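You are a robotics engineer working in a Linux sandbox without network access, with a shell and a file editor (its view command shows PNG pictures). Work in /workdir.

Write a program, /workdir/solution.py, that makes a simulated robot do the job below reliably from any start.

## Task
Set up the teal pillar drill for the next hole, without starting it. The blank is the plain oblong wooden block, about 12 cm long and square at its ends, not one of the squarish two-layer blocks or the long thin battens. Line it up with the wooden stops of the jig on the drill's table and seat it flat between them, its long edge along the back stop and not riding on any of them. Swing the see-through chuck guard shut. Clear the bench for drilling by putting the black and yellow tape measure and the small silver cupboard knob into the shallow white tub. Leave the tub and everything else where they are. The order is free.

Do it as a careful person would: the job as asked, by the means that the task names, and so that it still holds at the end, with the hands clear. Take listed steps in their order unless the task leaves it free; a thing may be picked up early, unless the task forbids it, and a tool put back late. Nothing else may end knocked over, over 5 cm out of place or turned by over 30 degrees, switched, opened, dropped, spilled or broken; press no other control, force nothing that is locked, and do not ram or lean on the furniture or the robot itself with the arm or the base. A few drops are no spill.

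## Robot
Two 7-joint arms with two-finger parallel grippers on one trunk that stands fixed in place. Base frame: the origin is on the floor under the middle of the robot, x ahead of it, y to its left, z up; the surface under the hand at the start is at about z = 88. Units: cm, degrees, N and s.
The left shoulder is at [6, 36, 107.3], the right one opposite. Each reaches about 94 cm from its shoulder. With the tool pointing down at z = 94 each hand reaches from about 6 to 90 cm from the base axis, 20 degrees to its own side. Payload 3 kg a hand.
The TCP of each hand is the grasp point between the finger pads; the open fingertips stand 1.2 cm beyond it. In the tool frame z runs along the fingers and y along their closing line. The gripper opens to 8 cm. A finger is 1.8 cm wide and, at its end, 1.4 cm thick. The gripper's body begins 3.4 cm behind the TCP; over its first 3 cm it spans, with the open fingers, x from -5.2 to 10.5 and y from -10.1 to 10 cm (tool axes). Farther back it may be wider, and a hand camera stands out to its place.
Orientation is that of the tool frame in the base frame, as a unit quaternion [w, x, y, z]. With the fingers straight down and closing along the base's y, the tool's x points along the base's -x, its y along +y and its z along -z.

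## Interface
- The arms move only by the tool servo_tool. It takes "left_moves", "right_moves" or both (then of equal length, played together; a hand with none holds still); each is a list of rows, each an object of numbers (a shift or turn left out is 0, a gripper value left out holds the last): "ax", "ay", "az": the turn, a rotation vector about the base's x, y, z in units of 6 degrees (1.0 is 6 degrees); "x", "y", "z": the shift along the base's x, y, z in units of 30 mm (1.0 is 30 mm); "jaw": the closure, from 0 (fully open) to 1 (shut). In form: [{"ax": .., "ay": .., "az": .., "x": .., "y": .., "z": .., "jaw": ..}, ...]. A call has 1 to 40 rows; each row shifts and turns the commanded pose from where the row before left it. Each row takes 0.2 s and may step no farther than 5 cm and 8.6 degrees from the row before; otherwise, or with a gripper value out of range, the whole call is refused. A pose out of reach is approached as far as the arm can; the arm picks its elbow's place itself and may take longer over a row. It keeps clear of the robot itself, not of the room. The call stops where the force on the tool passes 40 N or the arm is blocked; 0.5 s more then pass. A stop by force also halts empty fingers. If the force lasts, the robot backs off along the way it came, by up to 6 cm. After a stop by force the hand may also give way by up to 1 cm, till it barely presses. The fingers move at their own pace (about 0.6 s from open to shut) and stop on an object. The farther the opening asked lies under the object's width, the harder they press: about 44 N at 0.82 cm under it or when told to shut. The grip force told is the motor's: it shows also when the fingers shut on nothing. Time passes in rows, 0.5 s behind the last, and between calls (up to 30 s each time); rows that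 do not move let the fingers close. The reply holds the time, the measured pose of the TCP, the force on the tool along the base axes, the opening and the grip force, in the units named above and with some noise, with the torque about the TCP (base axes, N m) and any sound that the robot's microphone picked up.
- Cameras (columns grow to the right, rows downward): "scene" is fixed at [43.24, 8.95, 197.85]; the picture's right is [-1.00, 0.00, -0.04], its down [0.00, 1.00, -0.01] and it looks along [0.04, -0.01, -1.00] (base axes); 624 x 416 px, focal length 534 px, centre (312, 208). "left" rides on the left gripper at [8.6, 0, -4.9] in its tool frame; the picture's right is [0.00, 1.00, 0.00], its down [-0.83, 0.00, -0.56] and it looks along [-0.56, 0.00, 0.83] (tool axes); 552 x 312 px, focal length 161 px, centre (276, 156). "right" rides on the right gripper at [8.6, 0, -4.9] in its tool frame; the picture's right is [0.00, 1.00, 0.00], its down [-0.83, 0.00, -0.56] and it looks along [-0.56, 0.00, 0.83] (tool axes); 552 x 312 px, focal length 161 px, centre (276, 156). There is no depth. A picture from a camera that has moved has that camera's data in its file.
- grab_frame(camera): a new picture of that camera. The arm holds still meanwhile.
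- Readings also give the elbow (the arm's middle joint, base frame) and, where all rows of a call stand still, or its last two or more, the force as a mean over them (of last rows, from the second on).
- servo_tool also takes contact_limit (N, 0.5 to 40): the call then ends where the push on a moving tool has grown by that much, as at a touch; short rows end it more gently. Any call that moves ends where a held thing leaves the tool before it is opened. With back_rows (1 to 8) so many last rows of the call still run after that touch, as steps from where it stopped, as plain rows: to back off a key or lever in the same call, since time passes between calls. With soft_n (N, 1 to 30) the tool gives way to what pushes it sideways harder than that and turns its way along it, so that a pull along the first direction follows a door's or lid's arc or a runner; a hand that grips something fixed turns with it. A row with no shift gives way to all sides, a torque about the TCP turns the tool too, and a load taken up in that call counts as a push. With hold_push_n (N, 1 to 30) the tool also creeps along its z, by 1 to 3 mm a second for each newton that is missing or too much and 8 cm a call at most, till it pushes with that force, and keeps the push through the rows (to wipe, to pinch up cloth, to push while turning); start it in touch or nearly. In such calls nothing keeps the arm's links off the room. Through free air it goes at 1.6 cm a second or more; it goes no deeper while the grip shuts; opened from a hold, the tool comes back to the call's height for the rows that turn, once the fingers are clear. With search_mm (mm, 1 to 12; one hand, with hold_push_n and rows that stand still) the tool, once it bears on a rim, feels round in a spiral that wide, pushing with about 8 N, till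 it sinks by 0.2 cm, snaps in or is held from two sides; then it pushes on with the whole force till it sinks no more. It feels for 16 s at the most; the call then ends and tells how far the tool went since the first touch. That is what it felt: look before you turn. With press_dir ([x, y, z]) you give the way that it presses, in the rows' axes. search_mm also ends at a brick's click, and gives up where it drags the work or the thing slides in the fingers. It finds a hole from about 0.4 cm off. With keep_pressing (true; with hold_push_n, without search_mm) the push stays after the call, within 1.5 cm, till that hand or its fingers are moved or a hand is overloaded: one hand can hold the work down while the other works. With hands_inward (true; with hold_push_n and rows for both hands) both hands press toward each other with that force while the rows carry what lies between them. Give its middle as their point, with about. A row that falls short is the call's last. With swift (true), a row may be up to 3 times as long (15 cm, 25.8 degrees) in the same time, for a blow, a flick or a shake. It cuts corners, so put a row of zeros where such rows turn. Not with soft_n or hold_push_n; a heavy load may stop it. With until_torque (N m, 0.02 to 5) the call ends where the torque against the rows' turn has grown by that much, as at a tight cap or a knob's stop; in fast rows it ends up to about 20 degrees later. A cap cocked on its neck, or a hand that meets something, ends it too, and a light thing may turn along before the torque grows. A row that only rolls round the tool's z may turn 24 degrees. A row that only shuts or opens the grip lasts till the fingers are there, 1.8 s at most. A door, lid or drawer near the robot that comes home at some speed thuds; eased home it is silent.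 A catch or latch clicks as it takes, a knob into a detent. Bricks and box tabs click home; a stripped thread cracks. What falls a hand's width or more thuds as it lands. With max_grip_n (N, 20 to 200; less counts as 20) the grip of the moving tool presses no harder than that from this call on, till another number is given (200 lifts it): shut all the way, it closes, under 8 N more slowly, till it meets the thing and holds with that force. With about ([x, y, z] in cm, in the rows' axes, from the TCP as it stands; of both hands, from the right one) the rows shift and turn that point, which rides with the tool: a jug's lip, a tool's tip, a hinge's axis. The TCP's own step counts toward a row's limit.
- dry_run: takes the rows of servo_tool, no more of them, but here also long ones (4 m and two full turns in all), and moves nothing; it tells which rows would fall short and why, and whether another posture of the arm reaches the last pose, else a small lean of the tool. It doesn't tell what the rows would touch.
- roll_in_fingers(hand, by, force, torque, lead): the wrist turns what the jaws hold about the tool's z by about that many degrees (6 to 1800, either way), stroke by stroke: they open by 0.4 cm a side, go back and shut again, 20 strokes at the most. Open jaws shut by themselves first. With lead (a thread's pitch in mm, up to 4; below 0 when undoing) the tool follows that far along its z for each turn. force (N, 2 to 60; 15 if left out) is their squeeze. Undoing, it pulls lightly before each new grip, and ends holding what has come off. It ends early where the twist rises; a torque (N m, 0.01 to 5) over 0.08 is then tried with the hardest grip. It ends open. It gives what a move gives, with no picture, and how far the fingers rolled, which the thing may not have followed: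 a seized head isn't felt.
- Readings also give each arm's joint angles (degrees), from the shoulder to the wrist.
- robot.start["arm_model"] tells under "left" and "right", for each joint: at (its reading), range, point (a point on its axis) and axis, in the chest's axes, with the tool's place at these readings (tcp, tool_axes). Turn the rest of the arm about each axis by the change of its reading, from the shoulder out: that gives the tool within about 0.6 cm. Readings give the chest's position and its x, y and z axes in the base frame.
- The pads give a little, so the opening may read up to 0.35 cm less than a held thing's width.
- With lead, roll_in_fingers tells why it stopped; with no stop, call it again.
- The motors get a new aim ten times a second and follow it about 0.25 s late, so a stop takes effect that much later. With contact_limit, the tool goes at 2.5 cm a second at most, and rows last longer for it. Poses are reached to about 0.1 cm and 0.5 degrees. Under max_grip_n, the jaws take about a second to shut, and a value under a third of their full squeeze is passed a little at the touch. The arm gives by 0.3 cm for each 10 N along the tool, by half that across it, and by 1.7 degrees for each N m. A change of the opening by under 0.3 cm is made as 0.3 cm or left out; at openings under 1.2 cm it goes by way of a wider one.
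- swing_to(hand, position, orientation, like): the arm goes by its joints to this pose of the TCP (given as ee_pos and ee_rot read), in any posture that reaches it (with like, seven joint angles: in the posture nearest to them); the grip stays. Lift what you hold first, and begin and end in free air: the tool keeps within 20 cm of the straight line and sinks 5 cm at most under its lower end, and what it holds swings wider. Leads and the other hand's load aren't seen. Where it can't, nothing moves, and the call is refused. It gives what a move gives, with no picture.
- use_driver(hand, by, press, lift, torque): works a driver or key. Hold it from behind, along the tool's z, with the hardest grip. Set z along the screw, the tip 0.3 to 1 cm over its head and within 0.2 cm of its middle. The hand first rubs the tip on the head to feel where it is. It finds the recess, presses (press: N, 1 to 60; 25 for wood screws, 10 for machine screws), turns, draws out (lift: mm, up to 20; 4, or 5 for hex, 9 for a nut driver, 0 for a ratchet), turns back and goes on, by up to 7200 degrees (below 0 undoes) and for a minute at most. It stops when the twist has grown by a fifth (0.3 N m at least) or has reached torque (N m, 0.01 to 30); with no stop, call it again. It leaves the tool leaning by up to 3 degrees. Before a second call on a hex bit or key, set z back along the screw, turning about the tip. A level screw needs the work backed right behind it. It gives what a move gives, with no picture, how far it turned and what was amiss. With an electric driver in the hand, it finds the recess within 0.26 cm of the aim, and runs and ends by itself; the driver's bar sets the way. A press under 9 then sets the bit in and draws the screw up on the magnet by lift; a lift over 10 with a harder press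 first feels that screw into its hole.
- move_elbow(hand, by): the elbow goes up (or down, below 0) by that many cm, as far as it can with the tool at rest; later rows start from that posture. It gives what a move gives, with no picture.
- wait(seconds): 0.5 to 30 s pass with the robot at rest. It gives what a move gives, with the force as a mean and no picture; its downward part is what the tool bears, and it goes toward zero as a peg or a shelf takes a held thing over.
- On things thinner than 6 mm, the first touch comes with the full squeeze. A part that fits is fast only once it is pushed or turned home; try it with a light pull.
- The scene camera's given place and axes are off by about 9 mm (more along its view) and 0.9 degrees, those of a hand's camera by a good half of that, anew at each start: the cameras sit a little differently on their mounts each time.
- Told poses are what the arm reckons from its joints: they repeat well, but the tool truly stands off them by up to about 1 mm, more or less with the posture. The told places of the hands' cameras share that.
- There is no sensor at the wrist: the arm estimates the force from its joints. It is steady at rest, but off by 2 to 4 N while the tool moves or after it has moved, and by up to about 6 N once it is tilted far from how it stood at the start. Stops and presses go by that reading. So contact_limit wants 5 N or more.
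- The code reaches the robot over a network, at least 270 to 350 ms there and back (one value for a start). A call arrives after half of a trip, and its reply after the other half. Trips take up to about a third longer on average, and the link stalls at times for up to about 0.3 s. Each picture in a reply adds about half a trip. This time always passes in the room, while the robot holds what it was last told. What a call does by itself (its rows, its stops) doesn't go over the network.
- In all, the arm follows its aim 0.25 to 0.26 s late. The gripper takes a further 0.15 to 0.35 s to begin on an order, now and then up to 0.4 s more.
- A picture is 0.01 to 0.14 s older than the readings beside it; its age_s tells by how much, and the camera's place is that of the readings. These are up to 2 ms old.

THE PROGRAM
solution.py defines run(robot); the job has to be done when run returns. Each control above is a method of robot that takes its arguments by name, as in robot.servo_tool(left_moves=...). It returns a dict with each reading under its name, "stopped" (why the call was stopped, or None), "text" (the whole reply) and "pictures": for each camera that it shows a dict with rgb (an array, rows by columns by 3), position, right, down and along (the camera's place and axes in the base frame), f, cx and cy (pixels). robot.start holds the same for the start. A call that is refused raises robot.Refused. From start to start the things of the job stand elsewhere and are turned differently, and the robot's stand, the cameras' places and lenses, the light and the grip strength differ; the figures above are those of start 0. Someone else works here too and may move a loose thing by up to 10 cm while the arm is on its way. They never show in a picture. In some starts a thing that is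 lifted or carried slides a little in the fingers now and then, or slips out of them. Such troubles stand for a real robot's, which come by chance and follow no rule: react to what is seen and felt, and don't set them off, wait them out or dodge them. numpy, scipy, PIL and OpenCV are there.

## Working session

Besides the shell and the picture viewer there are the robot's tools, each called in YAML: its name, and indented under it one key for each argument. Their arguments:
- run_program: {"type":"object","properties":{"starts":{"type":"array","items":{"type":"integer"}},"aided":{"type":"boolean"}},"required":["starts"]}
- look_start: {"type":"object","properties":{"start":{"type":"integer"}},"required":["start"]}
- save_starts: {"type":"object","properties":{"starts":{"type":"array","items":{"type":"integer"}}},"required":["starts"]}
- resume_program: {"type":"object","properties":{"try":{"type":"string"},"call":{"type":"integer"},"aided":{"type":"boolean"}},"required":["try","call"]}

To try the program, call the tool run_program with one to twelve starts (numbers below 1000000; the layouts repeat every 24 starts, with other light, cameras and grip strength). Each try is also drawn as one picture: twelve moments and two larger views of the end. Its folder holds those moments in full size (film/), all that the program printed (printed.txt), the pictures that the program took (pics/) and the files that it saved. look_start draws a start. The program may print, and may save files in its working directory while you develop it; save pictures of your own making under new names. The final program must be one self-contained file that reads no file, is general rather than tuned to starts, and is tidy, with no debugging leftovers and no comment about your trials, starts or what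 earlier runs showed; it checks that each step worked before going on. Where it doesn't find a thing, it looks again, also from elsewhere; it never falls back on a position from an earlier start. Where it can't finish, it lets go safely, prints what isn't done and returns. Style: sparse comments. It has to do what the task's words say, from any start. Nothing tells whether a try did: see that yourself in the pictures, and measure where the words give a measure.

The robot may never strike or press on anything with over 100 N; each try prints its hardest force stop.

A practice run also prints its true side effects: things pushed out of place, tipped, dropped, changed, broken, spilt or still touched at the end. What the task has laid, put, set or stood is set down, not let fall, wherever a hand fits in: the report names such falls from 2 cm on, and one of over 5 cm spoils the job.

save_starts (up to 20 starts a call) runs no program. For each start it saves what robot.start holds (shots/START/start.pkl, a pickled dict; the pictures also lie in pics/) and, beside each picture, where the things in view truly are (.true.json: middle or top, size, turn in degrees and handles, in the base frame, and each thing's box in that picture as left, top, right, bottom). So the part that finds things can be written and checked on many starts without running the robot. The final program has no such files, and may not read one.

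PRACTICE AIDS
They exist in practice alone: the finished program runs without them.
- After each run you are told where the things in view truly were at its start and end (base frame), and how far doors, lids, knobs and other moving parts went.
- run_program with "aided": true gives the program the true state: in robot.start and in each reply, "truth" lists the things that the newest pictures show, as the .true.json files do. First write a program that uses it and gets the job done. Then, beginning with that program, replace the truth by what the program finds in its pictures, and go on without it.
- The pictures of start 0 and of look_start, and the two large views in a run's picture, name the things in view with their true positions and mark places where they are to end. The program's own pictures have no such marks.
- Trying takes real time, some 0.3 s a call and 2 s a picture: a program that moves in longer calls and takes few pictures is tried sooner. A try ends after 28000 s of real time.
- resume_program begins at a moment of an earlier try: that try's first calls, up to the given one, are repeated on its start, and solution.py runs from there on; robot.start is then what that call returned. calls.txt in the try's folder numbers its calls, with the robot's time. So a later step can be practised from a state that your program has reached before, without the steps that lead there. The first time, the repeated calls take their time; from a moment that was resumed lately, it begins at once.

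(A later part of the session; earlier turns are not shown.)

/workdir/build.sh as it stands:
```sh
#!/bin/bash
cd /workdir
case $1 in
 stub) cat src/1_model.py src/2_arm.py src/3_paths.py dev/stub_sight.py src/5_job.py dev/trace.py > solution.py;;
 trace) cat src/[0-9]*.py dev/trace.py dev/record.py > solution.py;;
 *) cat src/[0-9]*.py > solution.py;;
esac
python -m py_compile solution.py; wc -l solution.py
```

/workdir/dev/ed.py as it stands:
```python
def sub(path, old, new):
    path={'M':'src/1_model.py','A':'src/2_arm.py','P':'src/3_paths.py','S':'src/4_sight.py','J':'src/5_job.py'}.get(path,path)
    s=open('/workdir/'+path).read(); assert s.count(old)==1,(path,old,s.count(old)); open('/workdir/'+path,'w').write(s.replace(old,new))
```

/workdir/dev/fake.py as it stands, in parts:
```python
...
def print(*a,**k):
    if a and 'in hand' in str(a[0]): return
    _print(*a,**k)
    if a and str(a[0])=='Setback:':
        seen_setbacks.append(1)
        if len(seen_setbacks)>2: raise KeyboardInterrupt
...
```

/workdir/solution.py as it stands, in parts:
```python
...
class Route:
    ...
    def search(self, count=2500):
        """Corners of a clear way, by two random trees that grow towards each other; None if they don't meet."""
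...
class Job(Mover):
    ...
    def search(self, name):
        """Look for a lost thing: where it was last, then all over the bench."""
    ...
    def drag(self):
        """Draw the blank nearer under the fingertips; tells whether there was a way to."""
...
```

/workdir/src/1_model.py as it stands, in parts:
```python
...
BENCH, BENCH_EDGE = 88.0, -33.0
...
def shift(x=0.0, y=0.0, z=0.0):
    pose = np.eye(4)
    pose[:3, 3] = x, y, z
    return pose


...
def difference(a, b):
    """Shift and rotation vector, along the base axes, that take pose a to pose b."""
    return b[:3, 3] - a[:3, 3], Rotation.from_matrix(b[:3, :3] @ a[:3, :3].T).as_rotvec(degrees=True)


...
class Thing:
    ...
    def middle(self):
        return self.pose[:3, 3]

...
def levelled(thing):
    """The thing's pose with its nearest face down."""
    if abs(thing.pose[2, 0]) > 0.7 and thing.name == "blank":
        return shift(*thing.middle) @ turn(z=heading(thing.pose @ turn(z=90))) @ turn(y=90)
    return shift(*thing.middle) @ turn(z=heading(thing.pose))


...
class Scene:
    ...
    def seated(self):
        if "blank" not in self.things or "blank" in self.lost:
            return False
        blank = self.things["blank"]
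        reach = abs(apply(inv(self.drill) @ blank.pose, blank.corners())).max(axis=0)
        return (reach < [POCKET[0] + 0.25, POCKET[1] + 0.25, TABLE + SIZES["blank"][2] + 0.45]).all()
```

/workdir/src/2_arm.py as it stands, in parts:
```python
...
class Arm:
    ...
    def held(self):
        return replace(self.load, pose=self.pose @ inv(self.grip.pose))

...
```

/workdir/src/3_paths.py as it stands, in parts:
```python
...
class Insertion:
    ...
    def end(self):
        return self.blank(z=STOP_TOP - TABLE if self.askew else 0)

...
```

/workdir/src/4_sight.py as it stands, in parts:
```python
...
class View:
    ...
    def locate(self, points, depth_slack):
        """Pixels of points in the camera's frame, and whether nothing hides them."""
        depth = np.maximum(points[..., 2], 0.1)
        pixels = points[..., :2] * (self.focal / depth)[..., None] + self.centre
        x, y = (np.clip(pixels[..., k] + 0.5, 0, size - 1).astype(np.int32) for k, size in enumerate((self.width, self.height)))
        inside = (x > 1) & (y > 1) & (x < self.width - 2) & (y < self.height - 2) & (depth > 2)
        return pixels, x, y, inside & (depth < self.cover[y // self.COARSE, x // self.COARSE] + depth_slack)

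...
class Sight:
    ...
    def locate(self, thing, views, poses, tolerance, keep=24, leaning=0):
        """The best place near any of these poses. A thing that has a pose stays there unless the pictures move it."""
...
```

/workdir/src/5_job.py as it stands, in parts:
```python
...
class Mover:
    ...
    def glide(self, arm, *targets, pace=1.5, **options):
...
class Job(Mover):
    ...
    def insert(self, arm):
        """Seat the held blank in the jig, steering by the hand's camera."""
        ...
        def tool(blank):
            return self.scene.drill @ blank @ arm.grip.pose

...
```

```bash
cd /workdir && awk '/plan blank/{f=1} f' runs/014_start15/trace.txt | grep -v "^search\|^park" | cut -c1-200 | awk '/slipped/{print prev} {prev=$0} !/swing |servo /{print}' | head -90; tail -32 runs/014_start15/trace.txt | cut -c1-160 | grep -v "^search\|^park"
```

```text
plan blank
pick right blank
  [4] look rs fit 0.49,0.93 D[ 0.03 -0.06 -0.02] |blank a0.78 w0.9 e0.1 |knob a0.65 w0.7 e0.2 |tub a0.73 w1.0 e0.3 g90 1.4s
  [5] look r fit 0.32 D[ 0.03 -0.06 -0.02] |blank a0.87 w0.9 e0.1 g90 0.6s
put right
  [6] look rs fit 0.77,0.89 D[ 0.03 -0.07 -0.05] |tape a0.49 w0.7 e0.2 |knob a0.64 w0.7 e0.2 |tub a0.71 w0.9 e0.3 g90 3.2s
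release right
  [7] look r fit 0.71 D[ 0.03 -0.07 -0.05] |blank a0.89 w0.9 e0.1 g90 0.5s
nudge
plan blank
pick left blank
  [8] look ls fit 0.97,0.88 D[ 0.04 -0.05 -0.05] |blank a0.69 w0.9 e0.3 |tape a0.63 w0.8 e0.1 |knob a0.63 w0.7 e0.2 |tub a0.76 w0.7 e0.2 g90 1.5s
  [9] look l fit 0.98 D[ 0.04 -0.04 -0.05] |blank a0.73 w0.9 e0.2 g90 0.6s
   64 servo l [ -4.05 -27.72  91.1 ] w 4.41/25 F [-2. -3.  2.] lim None rows 3  
Setback: the blank slipped out of the fingers
  [10] look ls fit 0.94,0.88 D[ 0.04 -0.04 -0.04] |blank a0.68 w0.5 e0.2 |tape a0.63 w0.4 e0.1 |knob a0.62 w0.7 e0.2 |tub a0.81 w0.9 e0.2 g90 1.5s
nudge
plan blank
pick left blank
  [11] look ls fit 0.98,0.89 D[ 0.05 -0.03 -0.04] |blank a0.66 w0.9 e0.2 |tape a0.56 w0.9 e0.1 |knob a0.63 w0.7 e0.2 |tub a0.75 w0.7 e0.3 g90 1.5s
  [12] look l fit 0.95 D[ 0.05 -0.03 -0.04] |blank a0.73 w0.9 e0.2 g90 0.6s
insert left
  [13] hand l D[-0.04 -0.01  0.03] share 1.00 step [ 0.02 -0.   -0.05  0.01  0.12  0.66] at [ -8.84  12.92 107.35] up [-0.002  0.002] true [ -8.8  13.  107.4] tilt 1 0.5s
  [14] hand l D[-0.05 -0.    0.04] share 0.98 step [-0.02  0.01 -0.07 -0.01  0.07  0.04] at [ -6.05   9.   106.59] up [-0.     0.003] true [ -6.    9.1 106.7] tilt 0 0.5s
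  [15] hand l D[-0.06  0.    0.03] share 0.94 step [ 0.03  0.01  0.03 -0.02  0.08 -0.  ] at [  0.     0.03 105.84] up [-0.004 -0.007] true [  0.    0.1 105.9] tilt 1 0.5s
  [16] hand l D[-0.06 -0.    0.02] share 0.98 step [-0.02 -0.03  0.01 -0.01  0.05 -0.04] at [  0.    -0.05 104.13] up [ 0.003 -0.004] true [  0.    0.  104.2] tilt 0 0.3s
release left
  [17] look l fit 0.93 D[-0.06 -0.    0.01] |blank a0.86 w0.9*[  0.2   0.  104.2] e0.0 |tape a0.70 w0.6 e0.1 |knob a0.68 w0.8 e0.2 |tub a0.54 w0.4 e0.3 g90 0.5s
swing_guard
  [18] look ls fit 0.99,0.84 D[-0.05 -0.02 -0.01] |blank a0.80 w0.9*[  0.    0.1 104.2] e0.2 |tape a0.66 w0.7 e0.2 |knob a0.63 w0.7 e0.2 |tub a0.83 w0.9 e0.3 g0 1.5s
plan knob
pick right knob
  [19] look rs fit 0.95,0.85 D[-0.05 -0.02 -0.03] |tape a0.86 w0.6 e0.2 |knob a0.74 w0.8 e0.2 |tub a0.81 w0.9 e0.3 g0 1.4s
  [20] look r fit 0.93 D[-0.05 -0.02 -0.02] |tape a0.82 w0.4 e0.1 |knob a0.54 w0.8 e0.1 g0 1.1s
put right
  [21] look rs fit 0.50,0.85 D[-0.05 -0.02 -0.02] |tape a0.63 w0.7 e0.2 |tub a0.73 w0.6 e0.0 g0 1.4s
release right
  [22] look r fit 0.65 D[-0.05 -0.02 -0.02] |knob a0.67 w0.6 e0.2 |tub a0.86 w0.7 e0.1 g0 0.5s
plan tape
pick right tape
  [23] look rs fit 0.84,0.84 D[-0.04 -0.01 -0.05] |tape a0.65 w0.8 e0.2 |knob a0.59 w0.7 e0.4 |tub a0.85 w0.9 e0.2 g0 1.4s
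  [24] look r fit 1.00 D[-0.04 -0.   -0.08] |tape a0.63 w0.8 e0.3 g0 0.6s
put right
put right
Setback: the tape slipped out of the fingers
  [25] look rs fit 0.96,0.88 D[-0.04 -0.   -0.07] |tape a0.73 w0.9*[ -8.6 -36.3  89.6] e0.1 |knob a0.67 w0.5 e0.4 |tub a0.82 w0.8 e0.0 g0 3.3s
plan tape
pick right tape
  [26] look rs fit 1.00,0.86 D[-0.03 -0.   -0.03] |tape a0.78 w0.9 e0.2 |knob a0.59 w1.0 e0.3 |tub a0.79 w0.6 e0.2 g0 1.5s
  [27] look r fit 1.00 D[-0.03  0.   -0.01] |tape a0.77 w0.9 e0.1 g0 0.6s
put right
  [28] look rs fit 0.00,0.85 D[-0.03  0.   -0.01] |knob a0.76 w0.8 e0.2 |tub a0.70 w0.4 e0.1 g0 1.3s
release right
  [29] look r fit 0.00 D[-0.03  0.   -0.01] |tape a0.86 w0.6*[-14.8 -50.1  90. ] e0.6 |knob a0.66 w0.8 e0.1 |tub a0.76 w0.9 e0.2 g0 0.9s
let_go
  [30] look s fit 0.87 D[-0.03  0.   -0.01] |tape a0.79 w0.7 e0.6 |knob a0.48 w0.7 e0.1 |tub a0.75 w0.9 e0.2 g0 1.8s
The drill is set up.
plan tape
pick right tape
  156 servo r [-14.57 -37.78 101.83] w 8.01/0 F [1. 0. 1.] lim None rows 3  
  157 swing r [-12.54 -37.29 100.74] w 8.01/0 F [1. 1. 1.] dq 1  
  158 swing r [-10.51 -36.77  99.66] w 8.01/0 F [ 2.  0. -2.] dq 0  
  159 swing r [ -8.62 -36.29  98.57] w 8.01/0 F [-0. -0. -0.] dq 1  
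  [26] look rs fit 1.00,0.86 D[-0.03 -0.   -0.03] |tape a0.78 w0.9 e0.2 |knob a0.59 w1.0 e0.3 |tub a0.79 w0.6 e0.2 g0 1.5s
  162 servo r [ -8.51 -36.13  98.66] w 8.01/0 F [ 1. -0. -1.] lim 14 rows 1  
  163 servo r [ -8.38 -36.27  94.01] w 8.01/0 F [-0.  0.  1.] lim 14 rows 4  
  [27] look r fit 1.00 D[-0.03  0.   -0.01] |tape a0.77 w0.9 e0.1 g0 0.6s
  165 servo r [ -8.35 -36.33  94.16] w 8.01/0 F [-0.  1.  1.] lim 14 rows 1  
  166 servo r [ -8.42 -36.39  89.64] w 8.01/0 F [ 0. -1.  1.] lim 14 rows 4  
  167 servo r [ -8.43 -36.37  89.64] w 6.72/26 F [ 1. -0.  1.] lim None rows 3  
  168 servo r [ -8.52 -36.28  94.01] w 6.72/26 F [ 0.  0. -2.] lim None rows 5  
put right
  169 swing r [ -8.79 -40.69  98.9 ] w 6.72/26 F [ 1.  1. -3.] dq 1  
  170 swing r [-15.22 -50.24  98.48] w 6.72/26 F [ 1.  1. -2.] dq 1  
  [28] look rs fit 0.00,0.85 D[-0.03  0.   -0.01] |knob a0.76 w0.8 e0.2 |tub a0.70 w0.4 e0.1 g0 1.3s
  173 servo r [-15.16 -50.03  95.52] w 6.72/26 F [ 1.  3. -1.] lim 7 rows 5  
  174 servo r [-15.2  -49.97  92.52] w 6.72/26 F [ 1.  0. -2.] lim 6 rows 13  
release right
  175 servo r [-15.19 -49.97  92.54] w 8.01/0 F [ 2. -0.  1.] lim None rows 3  
  176 servo r [-15.24 -50.06  99.52] w 8.01/0 F [ 1.  1. -1.] lim None rows 7  
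  [29] look r fit 0.00 D[-0.03  0.   -0.01] |tape a0.86 w0.6*[-14.8 -50.1  90. ] e0.6 |knob a0.66 w0.8 e0.1 |tub a0.76 w0.9 e0.2 g0 0.9s
let_go
  178 swing r [-23.04 -67.52 119.83] w 8.01/0 F [ 2.  1. -0.] dq 2  
  179 swing r [-41.63 -83.01 130.73] w 8.01/0 F [ 2.  2. -0.] dq 4  
  180 swing r [-65.16 -92.44 129.66] w 8.01/0 F [-0.  1.  0.] dq 2  
  [30] look s fit 0.87 D[-0.03  0.   -0.01] |tape a0.79 w0.7 e0.6 |knob a0.48 w0.7 e0.1 |tub a0.75 w0.9 e0.2 g0 1.8s
The drill is set up.
```

```bash
cd /workdir && python - <<'E'
import sys; sys.path.insert(0,'dev')
from ed import sub
sub('J','''    def jaws(self, arm, opening):
''','''    def feel(self, arm, target, pace, limit):
        """Glide till the tool touches. The force reading drifts, so an early stop counts only if it comes again."""
        for _ in range(5):
            before = arm.pose
            stopped = self.glide(arm, target, pace=pace, contact_limit=limit)
            if not stopped or norm(difference(arm.pose, target)[0]) < 0.6 or norm(difference(arm.pose, before)[0]) < 0.15:
                return

    def jaws(self, arm, opening):
''')
sub('J','''                self.glide(arm, shift(z=-0.4 if option.detail == 0 else 0) @ down, contact_limit=6, pace=0.25)
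''','''                self.feel(arm, shift(z=-0.4 if option.detail == 0 else 0) @ down, pace=0.25, limit=6)
''')
sub('J','''                self.glide(arm, tool(shift(x, y, -0.1) @ way.end()), pace=0.2, contact_limit=7)
''','''                self.feel(arm, tool(shift(x, y, -0.1) @ way.end()), pace=0.2, limit=7)
''')
sub('J','''            self.glide(arm, shift(*0.75 * option.detail) @ after, pace=0.15, contact_limit=7)
''','''            self.feel(arm, shift(*0.75 * option.detail) @ after, pace=0.15, limit=7)
''')
sub('J','''            self.glide(arm, shift(z=-0.6) @ down, pace=0.3, contact_limit=5)
''','''            self.feel(arm, shift(z=-0.5) @ down, pace=0.3, limit=6)
''')
sub('J','''                self.glide(arm, shift(z=BENCH - arm.held().middle[2]) @ arm.pose, contact_limit=7, pace=0.5)
''','''                self.feel(arm, shift(z=BENCH - arm.held().middle[2]) @ arm.pose, pace=0.5, limit=7)
''')
sub('S','''            return self.locate(replace(thing, pose=levelled(thing)), views, levelled(thing)[None], 0.6)
''','''            slides = [shift(x) for x in ((0, -1.5, 1.5, -3, 3) if name == "blank" and not self.scene.seated() else (0,))]
            return self.locate(replace(thing, pose=levelled(thing)), views, levelled(thing) @ slides, 0.6)
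''')
sub('S','''        if not best or best.agreement < 0.55:
''','''        if not best or best.agreement < (0.75 if name in self.scene.lost else 0.55):
''')
E
./build.sh trace; sed -n 36,40p runs/013_start15/calls.txt
```

```text
1910 solution.py
36 98.2 s servo_tool
37 98.6 s grab_frame
38 99.1 s grab_frame
39 104.3 s grab_frame
40 104.8 s grab_frame
```

resume_program:
  try: "runs/013_start15"
  call: 38
  aided: true

```text
start 15: the program ran to its end; ended at 539 s after 185 calls; force stops 0; side effects: none; picture: runs/015_start15/film.png
truly, at the start (base frame, cm): fixing block middle [82.0, -5.0, 90.2], turned -26.0 degrees; drill jig top [81.0, 20.0, 102.0], turned -90.0 degrees; chuck guard middle [65.0, 26.6, 120.4], turned to 90.0 degrees (shut 0.0, open 100.0); tape measure middle [58.1, 6.4, 91.3], turned 72.0 degrees; shallow white tub middle [64.1, -29.5, 90.8], turned 106.0 degrees; cupboard knob middle [52.1, 14.2, 89.3], turned -58.0 degrees; drill start button middle [71.9, 22.2, 133.2], slid to -0.0 (shut 0.0, open 0.4); drill stop button middle [71.9, 17.8, 133.2], slid to -0.0 (shut 0.0, open 0.4); drill quill middle [81.0, 20.0, 128.3], slid to -0.0 (shut 0.0, open 6.5); drill feed lever middle [81.2, 9.7, 138.2], turned to -0.0 degrees (shut 0.0, open 95.0); drill chuck middle [81.0, 20.0, 120.4], turned to 0.0 degrees (shut 0.0, open 360.0)
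truly, at the end (base frame, cm): fixing block middle [81.2, 20.2, 104.2], turned -90.0 degrees; drill jig top [81.0, 20.0, 102.0], turned -90.0 degrees; chuck guard middle [74.5, 18.7, 120.4], turned to 0.0 degrees (shut 0.0, open 100.0); tape measure middle [65.7, -29.6, 91.7], turned 80.0 degrees; shallow white tub middle [64.1, -29.5, 90.8], turned 106.0 degrees; cupboard knob middle [60.0, -29.5, 89.7], turned -68.0 degrees
truly, parts that move: chuck guard turns from 0 (shut) to 100 (open) degrees: 90 at the start, 0 to 90 on the way, 0 at the end; drill start button slides from 0 (shut) to 4 (open) mm: -0 at the start, -0 to -0 on the way, -0 at the end; drill stop button slides from 0 (shut) to 4 (open) mm: -0 at the start, -0 to -0 on the way, -0 at the end; drill quill slides from 0 (shut) to 65 (open) mm: -0 at the start, -0 to -0 on the way, -0 at the end; drill feed lever turns from 0 (shut) to 95 (open) degrees: -0 at the start, -0 to -0 on the way, -0 at the end; drill chuck turns from 0 (shut) to 360 (open) degrees: 0 at the start, 0 to 0 on the way, 0 at the end; sanding disc turns from 0 (shut) to 360 (open) degrees: -0 at the start, -0 to -0 on the way, -0 at the end; air clamp valve turns from 0 (shut) to 90 (open) degrees: -0 at the start, -0 to -0 on the way, -0 at the end
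Setback: the blank slipped out of the fingers
Setback: the knob slipped out of the fingers
The drill is set up.
```

```bash
cd /workdir; head -70 runs/015_start15/trace.txt | grep -v "swing \|^search\|^park" | cut -c1-220
```

```text
  [0] begin slr fit 0.92,0.44,0.69 D[ 0.93  1.63 -0.75] 8.0s
survey
  [1] look s fit 0.92 D[ 0.93  1.63 -0.75] |blank a0.69 w0.9*[  9.3 -21.2  90.2] e1.8 |tape a0.60 w0.7*[-22.8 -13.4  91.4] e2.2 |knob a0.65 w0.7*[-28.9  -5.5  89.4] e2.4 |tub a0.77 w0.9*[-16.9 -49.5  90.8] e1.9 g90 3.5s
inspect
    8 servo r [-64.96 -94.88 129.69] w 8.01/0 F [ 2.  2. -1.] lim None rows 3  
  [2] look rs fit 0.99,0.90 D[ 0.55 -0.06 -0.36] |blank a0.74 w1.4 e0.3 |tape a0.60 w0.8 e0.5 |tub a0.82 w0.9 e0.3 g90 2.6s
inspect
  [3] look ls fit 0.97,0.91 D[ 0.48 -0.23 -0.2 ] |blank a0.63 w1.7 e0.3 |tape a0.80 w0.8 e0.5 |knob a0.65 w0.8 e0.5 |tub a0.88 w0.9 e0.4 g90 1.7s
nudge
plan blank
pick right blank
  [4] look rs fit 0.78,0.94 D[ 0.5  -0.29 -0.19] |blank a0.78 w0.9 e0.5 |tape a0.51 w0.7 e0.6 |knob a0.64 w0.7 e0.5 |tub a0.73 w0.9 e0.2 g90 2.9s
   36 servo r [  0.   -21.91  97.31] w 8.01/0 F [ 2.  2. -2.] lim 14 rows 1  
   37 servo r [  3.25 -21.08  94.37] w 8.01/0 F [ 2.  1. -3.] lim 14 rows 3  
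  [5] look r fit 0.90 D[ 0.51 -0.28 -0.17] |blank a0.82 w0.9 e0.5 g90 0.6s
   39 servo r [  3.13 -21.1   94.36] w 8.01/0 F [ 3.  1. -3.] lim 14 rows 1  
   40 servo r [  6.52 -20.32  91.34] w 8.01/0 F [ 1.  4. -2.] lim 14 rows 4  
   41 servo r [  6.48 -20.35  91.38] w 4.41/26 F [ 1.  3. -1.] lim None rows 3  
   42 servo r [  3.4  -24.27  95.65] w 4.41/26 F [ 4.  2. -2.] lim None rows 8  
put right
  [6] look rs fit 0.97,0.89 D[ 0.45 -0.22 -0.17] |tape a0.54 w0.7 e0.5 |knob a0.65 w0.7 e0.4 |tub a0.64 w1.2 e0.4 g90 2.9s
   47 servo r [-16.97 -30.07  94.28] w 4.41/26 F [ 2.  2. -3.] lim 7 rows 3  
   48 servo r [-16.96 -30.05  91.35] w 4.41/26 F [ 3.  2. -1.] lim 6 rows 14 stopped in row 14 (right hand): the force on the tool changed by as much as was asked; the commanded pose now lies on the row's line, as far al
release right
   49 servo r [-16.96 -30.05  91.35] w 5.71/0 F [ 3.  2. -1.] lim None rows 3  
   50 servo r [-22.3  -30.01  96.01] w 5.71/0 F [ 2.  2. -3.] lim None rows 8  
  [7] look r fit 0.97 D[ 0.43 -0.2  -0.17] |blank a0.78 w0.9 e0.5 |tape a0.48 w0.7 e0.4 |tub a0.90 w0.5 e0.5 g90 0.9s
nudge
plan blank
pick left blank
```

```bash
cd /workdir && ./build.sh trace && cat >> solution.py <<'E'
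def _attempt(self, step):
    for _ in range(2):
        print('drag', self.drag()); self.search('blank'); print('!', (inv(self.scene.drill) @ self.scene.things['blank'].pose).round(2)[:3])
    raise SystemExit
Job.attempt = _attempt
_run2 = run
def run(robot):
    try: _run2(robot)
    except SystemExit: pass
E
```

```text
1910 solution.py
```

resume_program:
  try: "runs/013_start15"
  call: 38
  aided: true

```text
start 15: the program ran to its end; ended at 229 s after 55 calls; force stops 0; side effects: none; picture: runs/016_start15/film.png
truly, at the start (base frame, cm): fixing block middle [82.0, -5.0, 90.2], turned -26.0 degrees; drill jig top [81.0, 20.0, 102.0], turned -90.0 degrees; chuck guard middle [65.0, 26.6, 120.4], turned to 90.0 degrees (shut 0.0, open 100.0); tape measure middle [58.1, 6.4, 91.3], turned 72.0 degrees; shallow white tub middle [64.1, -29.5, 90.8], turned 106.0 degrees; cupboard knob middle [52.1, 14.2, 89.3], turned -58.0 degrees; drill start button middle [71.9, 22.2, 133.2], slid to -0.0 (shut 0.0, open 0.4); drill stop button middle [71.9, 17.8, 133.2], slid to -0.0 (shut 0.0, open 0.4); drill quill middle [81.0, 20.0, 128.3], slid to -0.0 (shut 0.0, open 6.5); drill feed lever middle [81.2, 9.7, 138.2], turned to -0.0 degrees (shut 0.0, open 95.0); drill chuck middle [81.0, 20.0, 120.4], turned to 0.0 degrees (shut 0.0, open 360.0)
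truly, at the end (base frame, cm): fixing block middle [92.2, -2.2, 90.2], turned -48.0 degrees; drill jig top [81.0, 20.0, 102.0], turned -90.0 degrees; chuck guard middle [65.0, 26.6, 120.4], turned to 90.0 degrees (shut 0.0, open 100.0); tape measure middle [58.1, 6.4, 91.3], turned 72.0 degrees; shallow white tub middle [64.1, -29.5, 90.8], turned 106.0 degrees; cupboard knob middle [52.1, 14.2, 89.3], turned -58.0 degrees; drill chuck middle [81.0, 20.0, 120.4], turned to 0.0 degrees (shut 0.0, open 360.0); drill feed lever middle [81.2, 9.7, 138.2], turned to -0.0 degrees (shut 0.0, open 95.0); pillar drill cord middle [111.7, 10.1, 99.3]; drill stop button middle [71.9, 17.8, 133.2], slid to -0.0 (shut 0.0, open 0.4); drill start button middle [71.9, 22.2, 133.2], slid to -0.0 (shut 0.0, open 0.4); pillar drill plug middle [119.7, 0.0, 116.0], turned -90.0 degrees; bench brush middle [90.5, -32.7, 90.6], turned -5.0 degrees
truly, parts that move: chuck guard turns from 0 (shut) to 100 (open) degrees: 90 at the start, 90 to 90 on the way, 90 at the end; drill start button slides from 0 (shut) to 4 (open) mm: -0 at the start, -0 to -0 on the way, -0 at the end; drill stop button slides from 0 (shut) to 4 (open) mm: -0 at the start, -0 to -0 on the way, -0 at the end; drill quill slides from 0 (shut) to 65 (open) mm: -0 at the start, -0 to -0 on the way, -0 at the end; drill feed lever turns from 0 (shut) to 95 (open) degrees: -0 at the start, -0 to -0 on the way, -0 at the end; drill chuck turns from 0 (shut) to 360 (open) degrees: 0 at the start, 0 to 0 on the way, 0 at the end; air clamp valve turns from 0 (shut) to 90 (open) degrees: -0 at the start, -0 to -0 on the way, -0 at the end; clamp ram slides from 0 (shut) to 70 (open) mm: -0 at the start, -0 to -0 on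 the way, -0 at the end
! [[ -0.85  -0.53   0.     9.22]
 [  0.53  -0.85   0.   -21.78]
 [  0.     0.     1.    90.2 ]]
! [[ -0.68  -0.74   0.    10.9 ]
 [  0.74  -0.68   0.   -22.5 ]
 [  0.     0.     1.    90.2 ]]
```

```bash
cd /workdir && grep -v "swing \|^search\|^park" runs/016_start15/trace.txt | cut -c1-260 | tail -32
```

```text
  [0] begin slr fit 0.92,0.50,0.69 D[ 0.93  1.58 -0.8 ] 7.2s
survey
  [1] look s fit 0.91 D[ 0.93  1.58 -0.8 ] |blank a0.69 w0.9*[  9.2 -21.2  90.2] e1.7 |tape a0.61 w0.7*[-22.8 -13.4  91.4] e2.2 |knob a0.64 w0.7*[-29.   -5.5  89.4] e2.4 |tub a0.78 w0.9*[-16.8 -49.4  90.8] e1.9 g90 3.5s
inspect
    8 servo r [-64.84 -94.91 129.71] w 8.01/0 F [ 1.  0. -1.] lim None rows 3  
  [2] look rs fit 0.99,0.89 D[ 0.56 -0.06 -0.37] |blank a0.74 w1.4 e0.3 |tape a0.61 w0.8 e0.5 |tub a0.81 w0.9 e0.3 g90 2.4s
inspect
  [3] look ls fit 0.98,0.91 D[ 0.48 -0.23 -0.21] |blank a0.65 w1.7 e0.2 |tape a0.80 w0.7 e0.6 |knob a0.65 w0.8 e0.5 |tub a0.88 w0.9 e0.4 g90 1.7s
drag
   32 servo r [-65.53 -92.36 129.63] w 0.00/17 F [ 1.  2. -1.] lim None rows 3  
   37 servo r [  4.91 -19.78  93.87] w 0.00/17 F [1. 2. 2.] lim 6 rows 16 stopped in row 16 (right hand): the force on the tool changed by as much as was asked; the commanded pose now lies on the row's line, as far along as the tool got 
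   38 servo r [ -2.16 -19.82  92.6 ] w 0.00/18 F [1. 1. 0.] lim None rows 18  
   39 servo r [ -2.12 -19.68  96.6 ] w 0.00/17 F [0. 2. 0.] lim None rows 3  
drag True
inspect
   40 servo r [ -2.11 -19.68  96.6 ] w 7.94/0 F [0. 2. 0.] lim None rows 3  
  [4] look rs fit 0.54,0.98 D[ 0.58 -0.29 -0.21] |blank a0.84 w0.9 e0.6 |knob a0.64 w0.7 e0.7 |tub a0.70 w1.0 e0.5 g90 1.5s
! [[ -0.85  -0.53   0.     9.22]
 [  0.53  -0.85   0.   -21.78]
 [  0.     0.     1.    90.2 ]]
drag
   45 servo r [  1.94 -21.19 109.32] w 0.00/18 F [ 2.  2. -4.] lim None rows 3  
   48 servo r [  5.19 -19.66  93.87] w 0.00/18 F [ 0.  4. -0.] lim 6 rows 16 stopped in row 16 (right hand): the force on the tool changed by as much as was asked; the commanded pose now lies on the row's line, as far along as the tool got 
   49 servo r [ -1.89 -19.67  92.74] w 0.00/18 F [ 2.  2. -0.] lim None rows 18  
   50 servo r [ -1.86 -19.74  96.74] w 0.00/18 F [4. 3. 1.] lim None rows 3  
drag True
inspect
   51 servo r [ -1.86 -19.71  96.76] w 7.98/0 F [2. 2. 1.] lim None rows 3  
  [5] look rs fit 0.52,0.98 D[ 0.58 -0.29 -0.21] |blank a0.87 w0.9 e0.7 |knob a0.63 w0.7 e0.7 |tub a0.70 w0.9 e0.5 g90 1.3s
! [[ -0.68  -0.74   0.    10.9 ]
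 [  0.74  -0.68   0.   -22.5 ]
 [  0.     0.     1.    90.2 ]]
```

```bash
cd /workdir && cat build.sh && wc -l src/*.py dev/*.py && ls runs
```

```text
#!/bin/bash
cd /workdir
case $1 in
 stub) cat src/1_model.py src/2_arm.py src/3_paths.py dev/stub_sight.py src/5_job.py dev/trace.py > solution.py;;
 trace) cat src/[0-9]*.py dev/trace.py dev/record.py > solution.py;;
 *) cat src/[0-9]*.py > solution.py;;
esac
python -m py_compile solution.py; wc -l solution.py
   271 src/1_model.py
   255 src/2_arm.py
   245 src/3_paths.py
   565 src/4_sight.py
   477 src/5_job.py
    80 dev/ba.py
    13 dev/common.py
     3 dev/ed.py
    24 dev/exp_grip.py
    26 dev/exp_swing.py
    29 dev/explore1.py
    13 dev/explore2.py
    34 dev/explore3.py
    92 dev/fake.py
    45 dev/kin.py
    27 dev/lib.py
     4 dev/mkcache.py
    13 dev/mont.py
    31 dev/moved.py
    19 dev/overlay.py
    13 dev/overlay2.py
    47 dev/record.py
    52 dev/replay.py
    19 dev/stub_sight.py
    40 dev/t1.py
    22 dev/t2.py
    19 dev/t3.py
    13 dev/t4.py
    10 dev/t5.py
     7 dev/t6.py
    12 dev/t7.py
    21 dev/t8.py
    17 dev/t9.py
     9 dev/t9r.py
    50 dev/trace.py
    10 dev/tri.py
    35 dev/vlib.py
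  2662 total
003_start0
004_start0
005_start0
006_start0
007_start3
007_start5
008_start0
009_start0
009_start1
010_start11
010_start14
010_start2
010_start3
010_start5
010_start7
011_start0
011_start14
011_start4
012_start18
012_start4
012_start6
013_start11
013_start15
013_start16
013_start19
013_start2
013_start21
013_start3
013_start9
014_start11
014_start15
015_start15
016_start15
```

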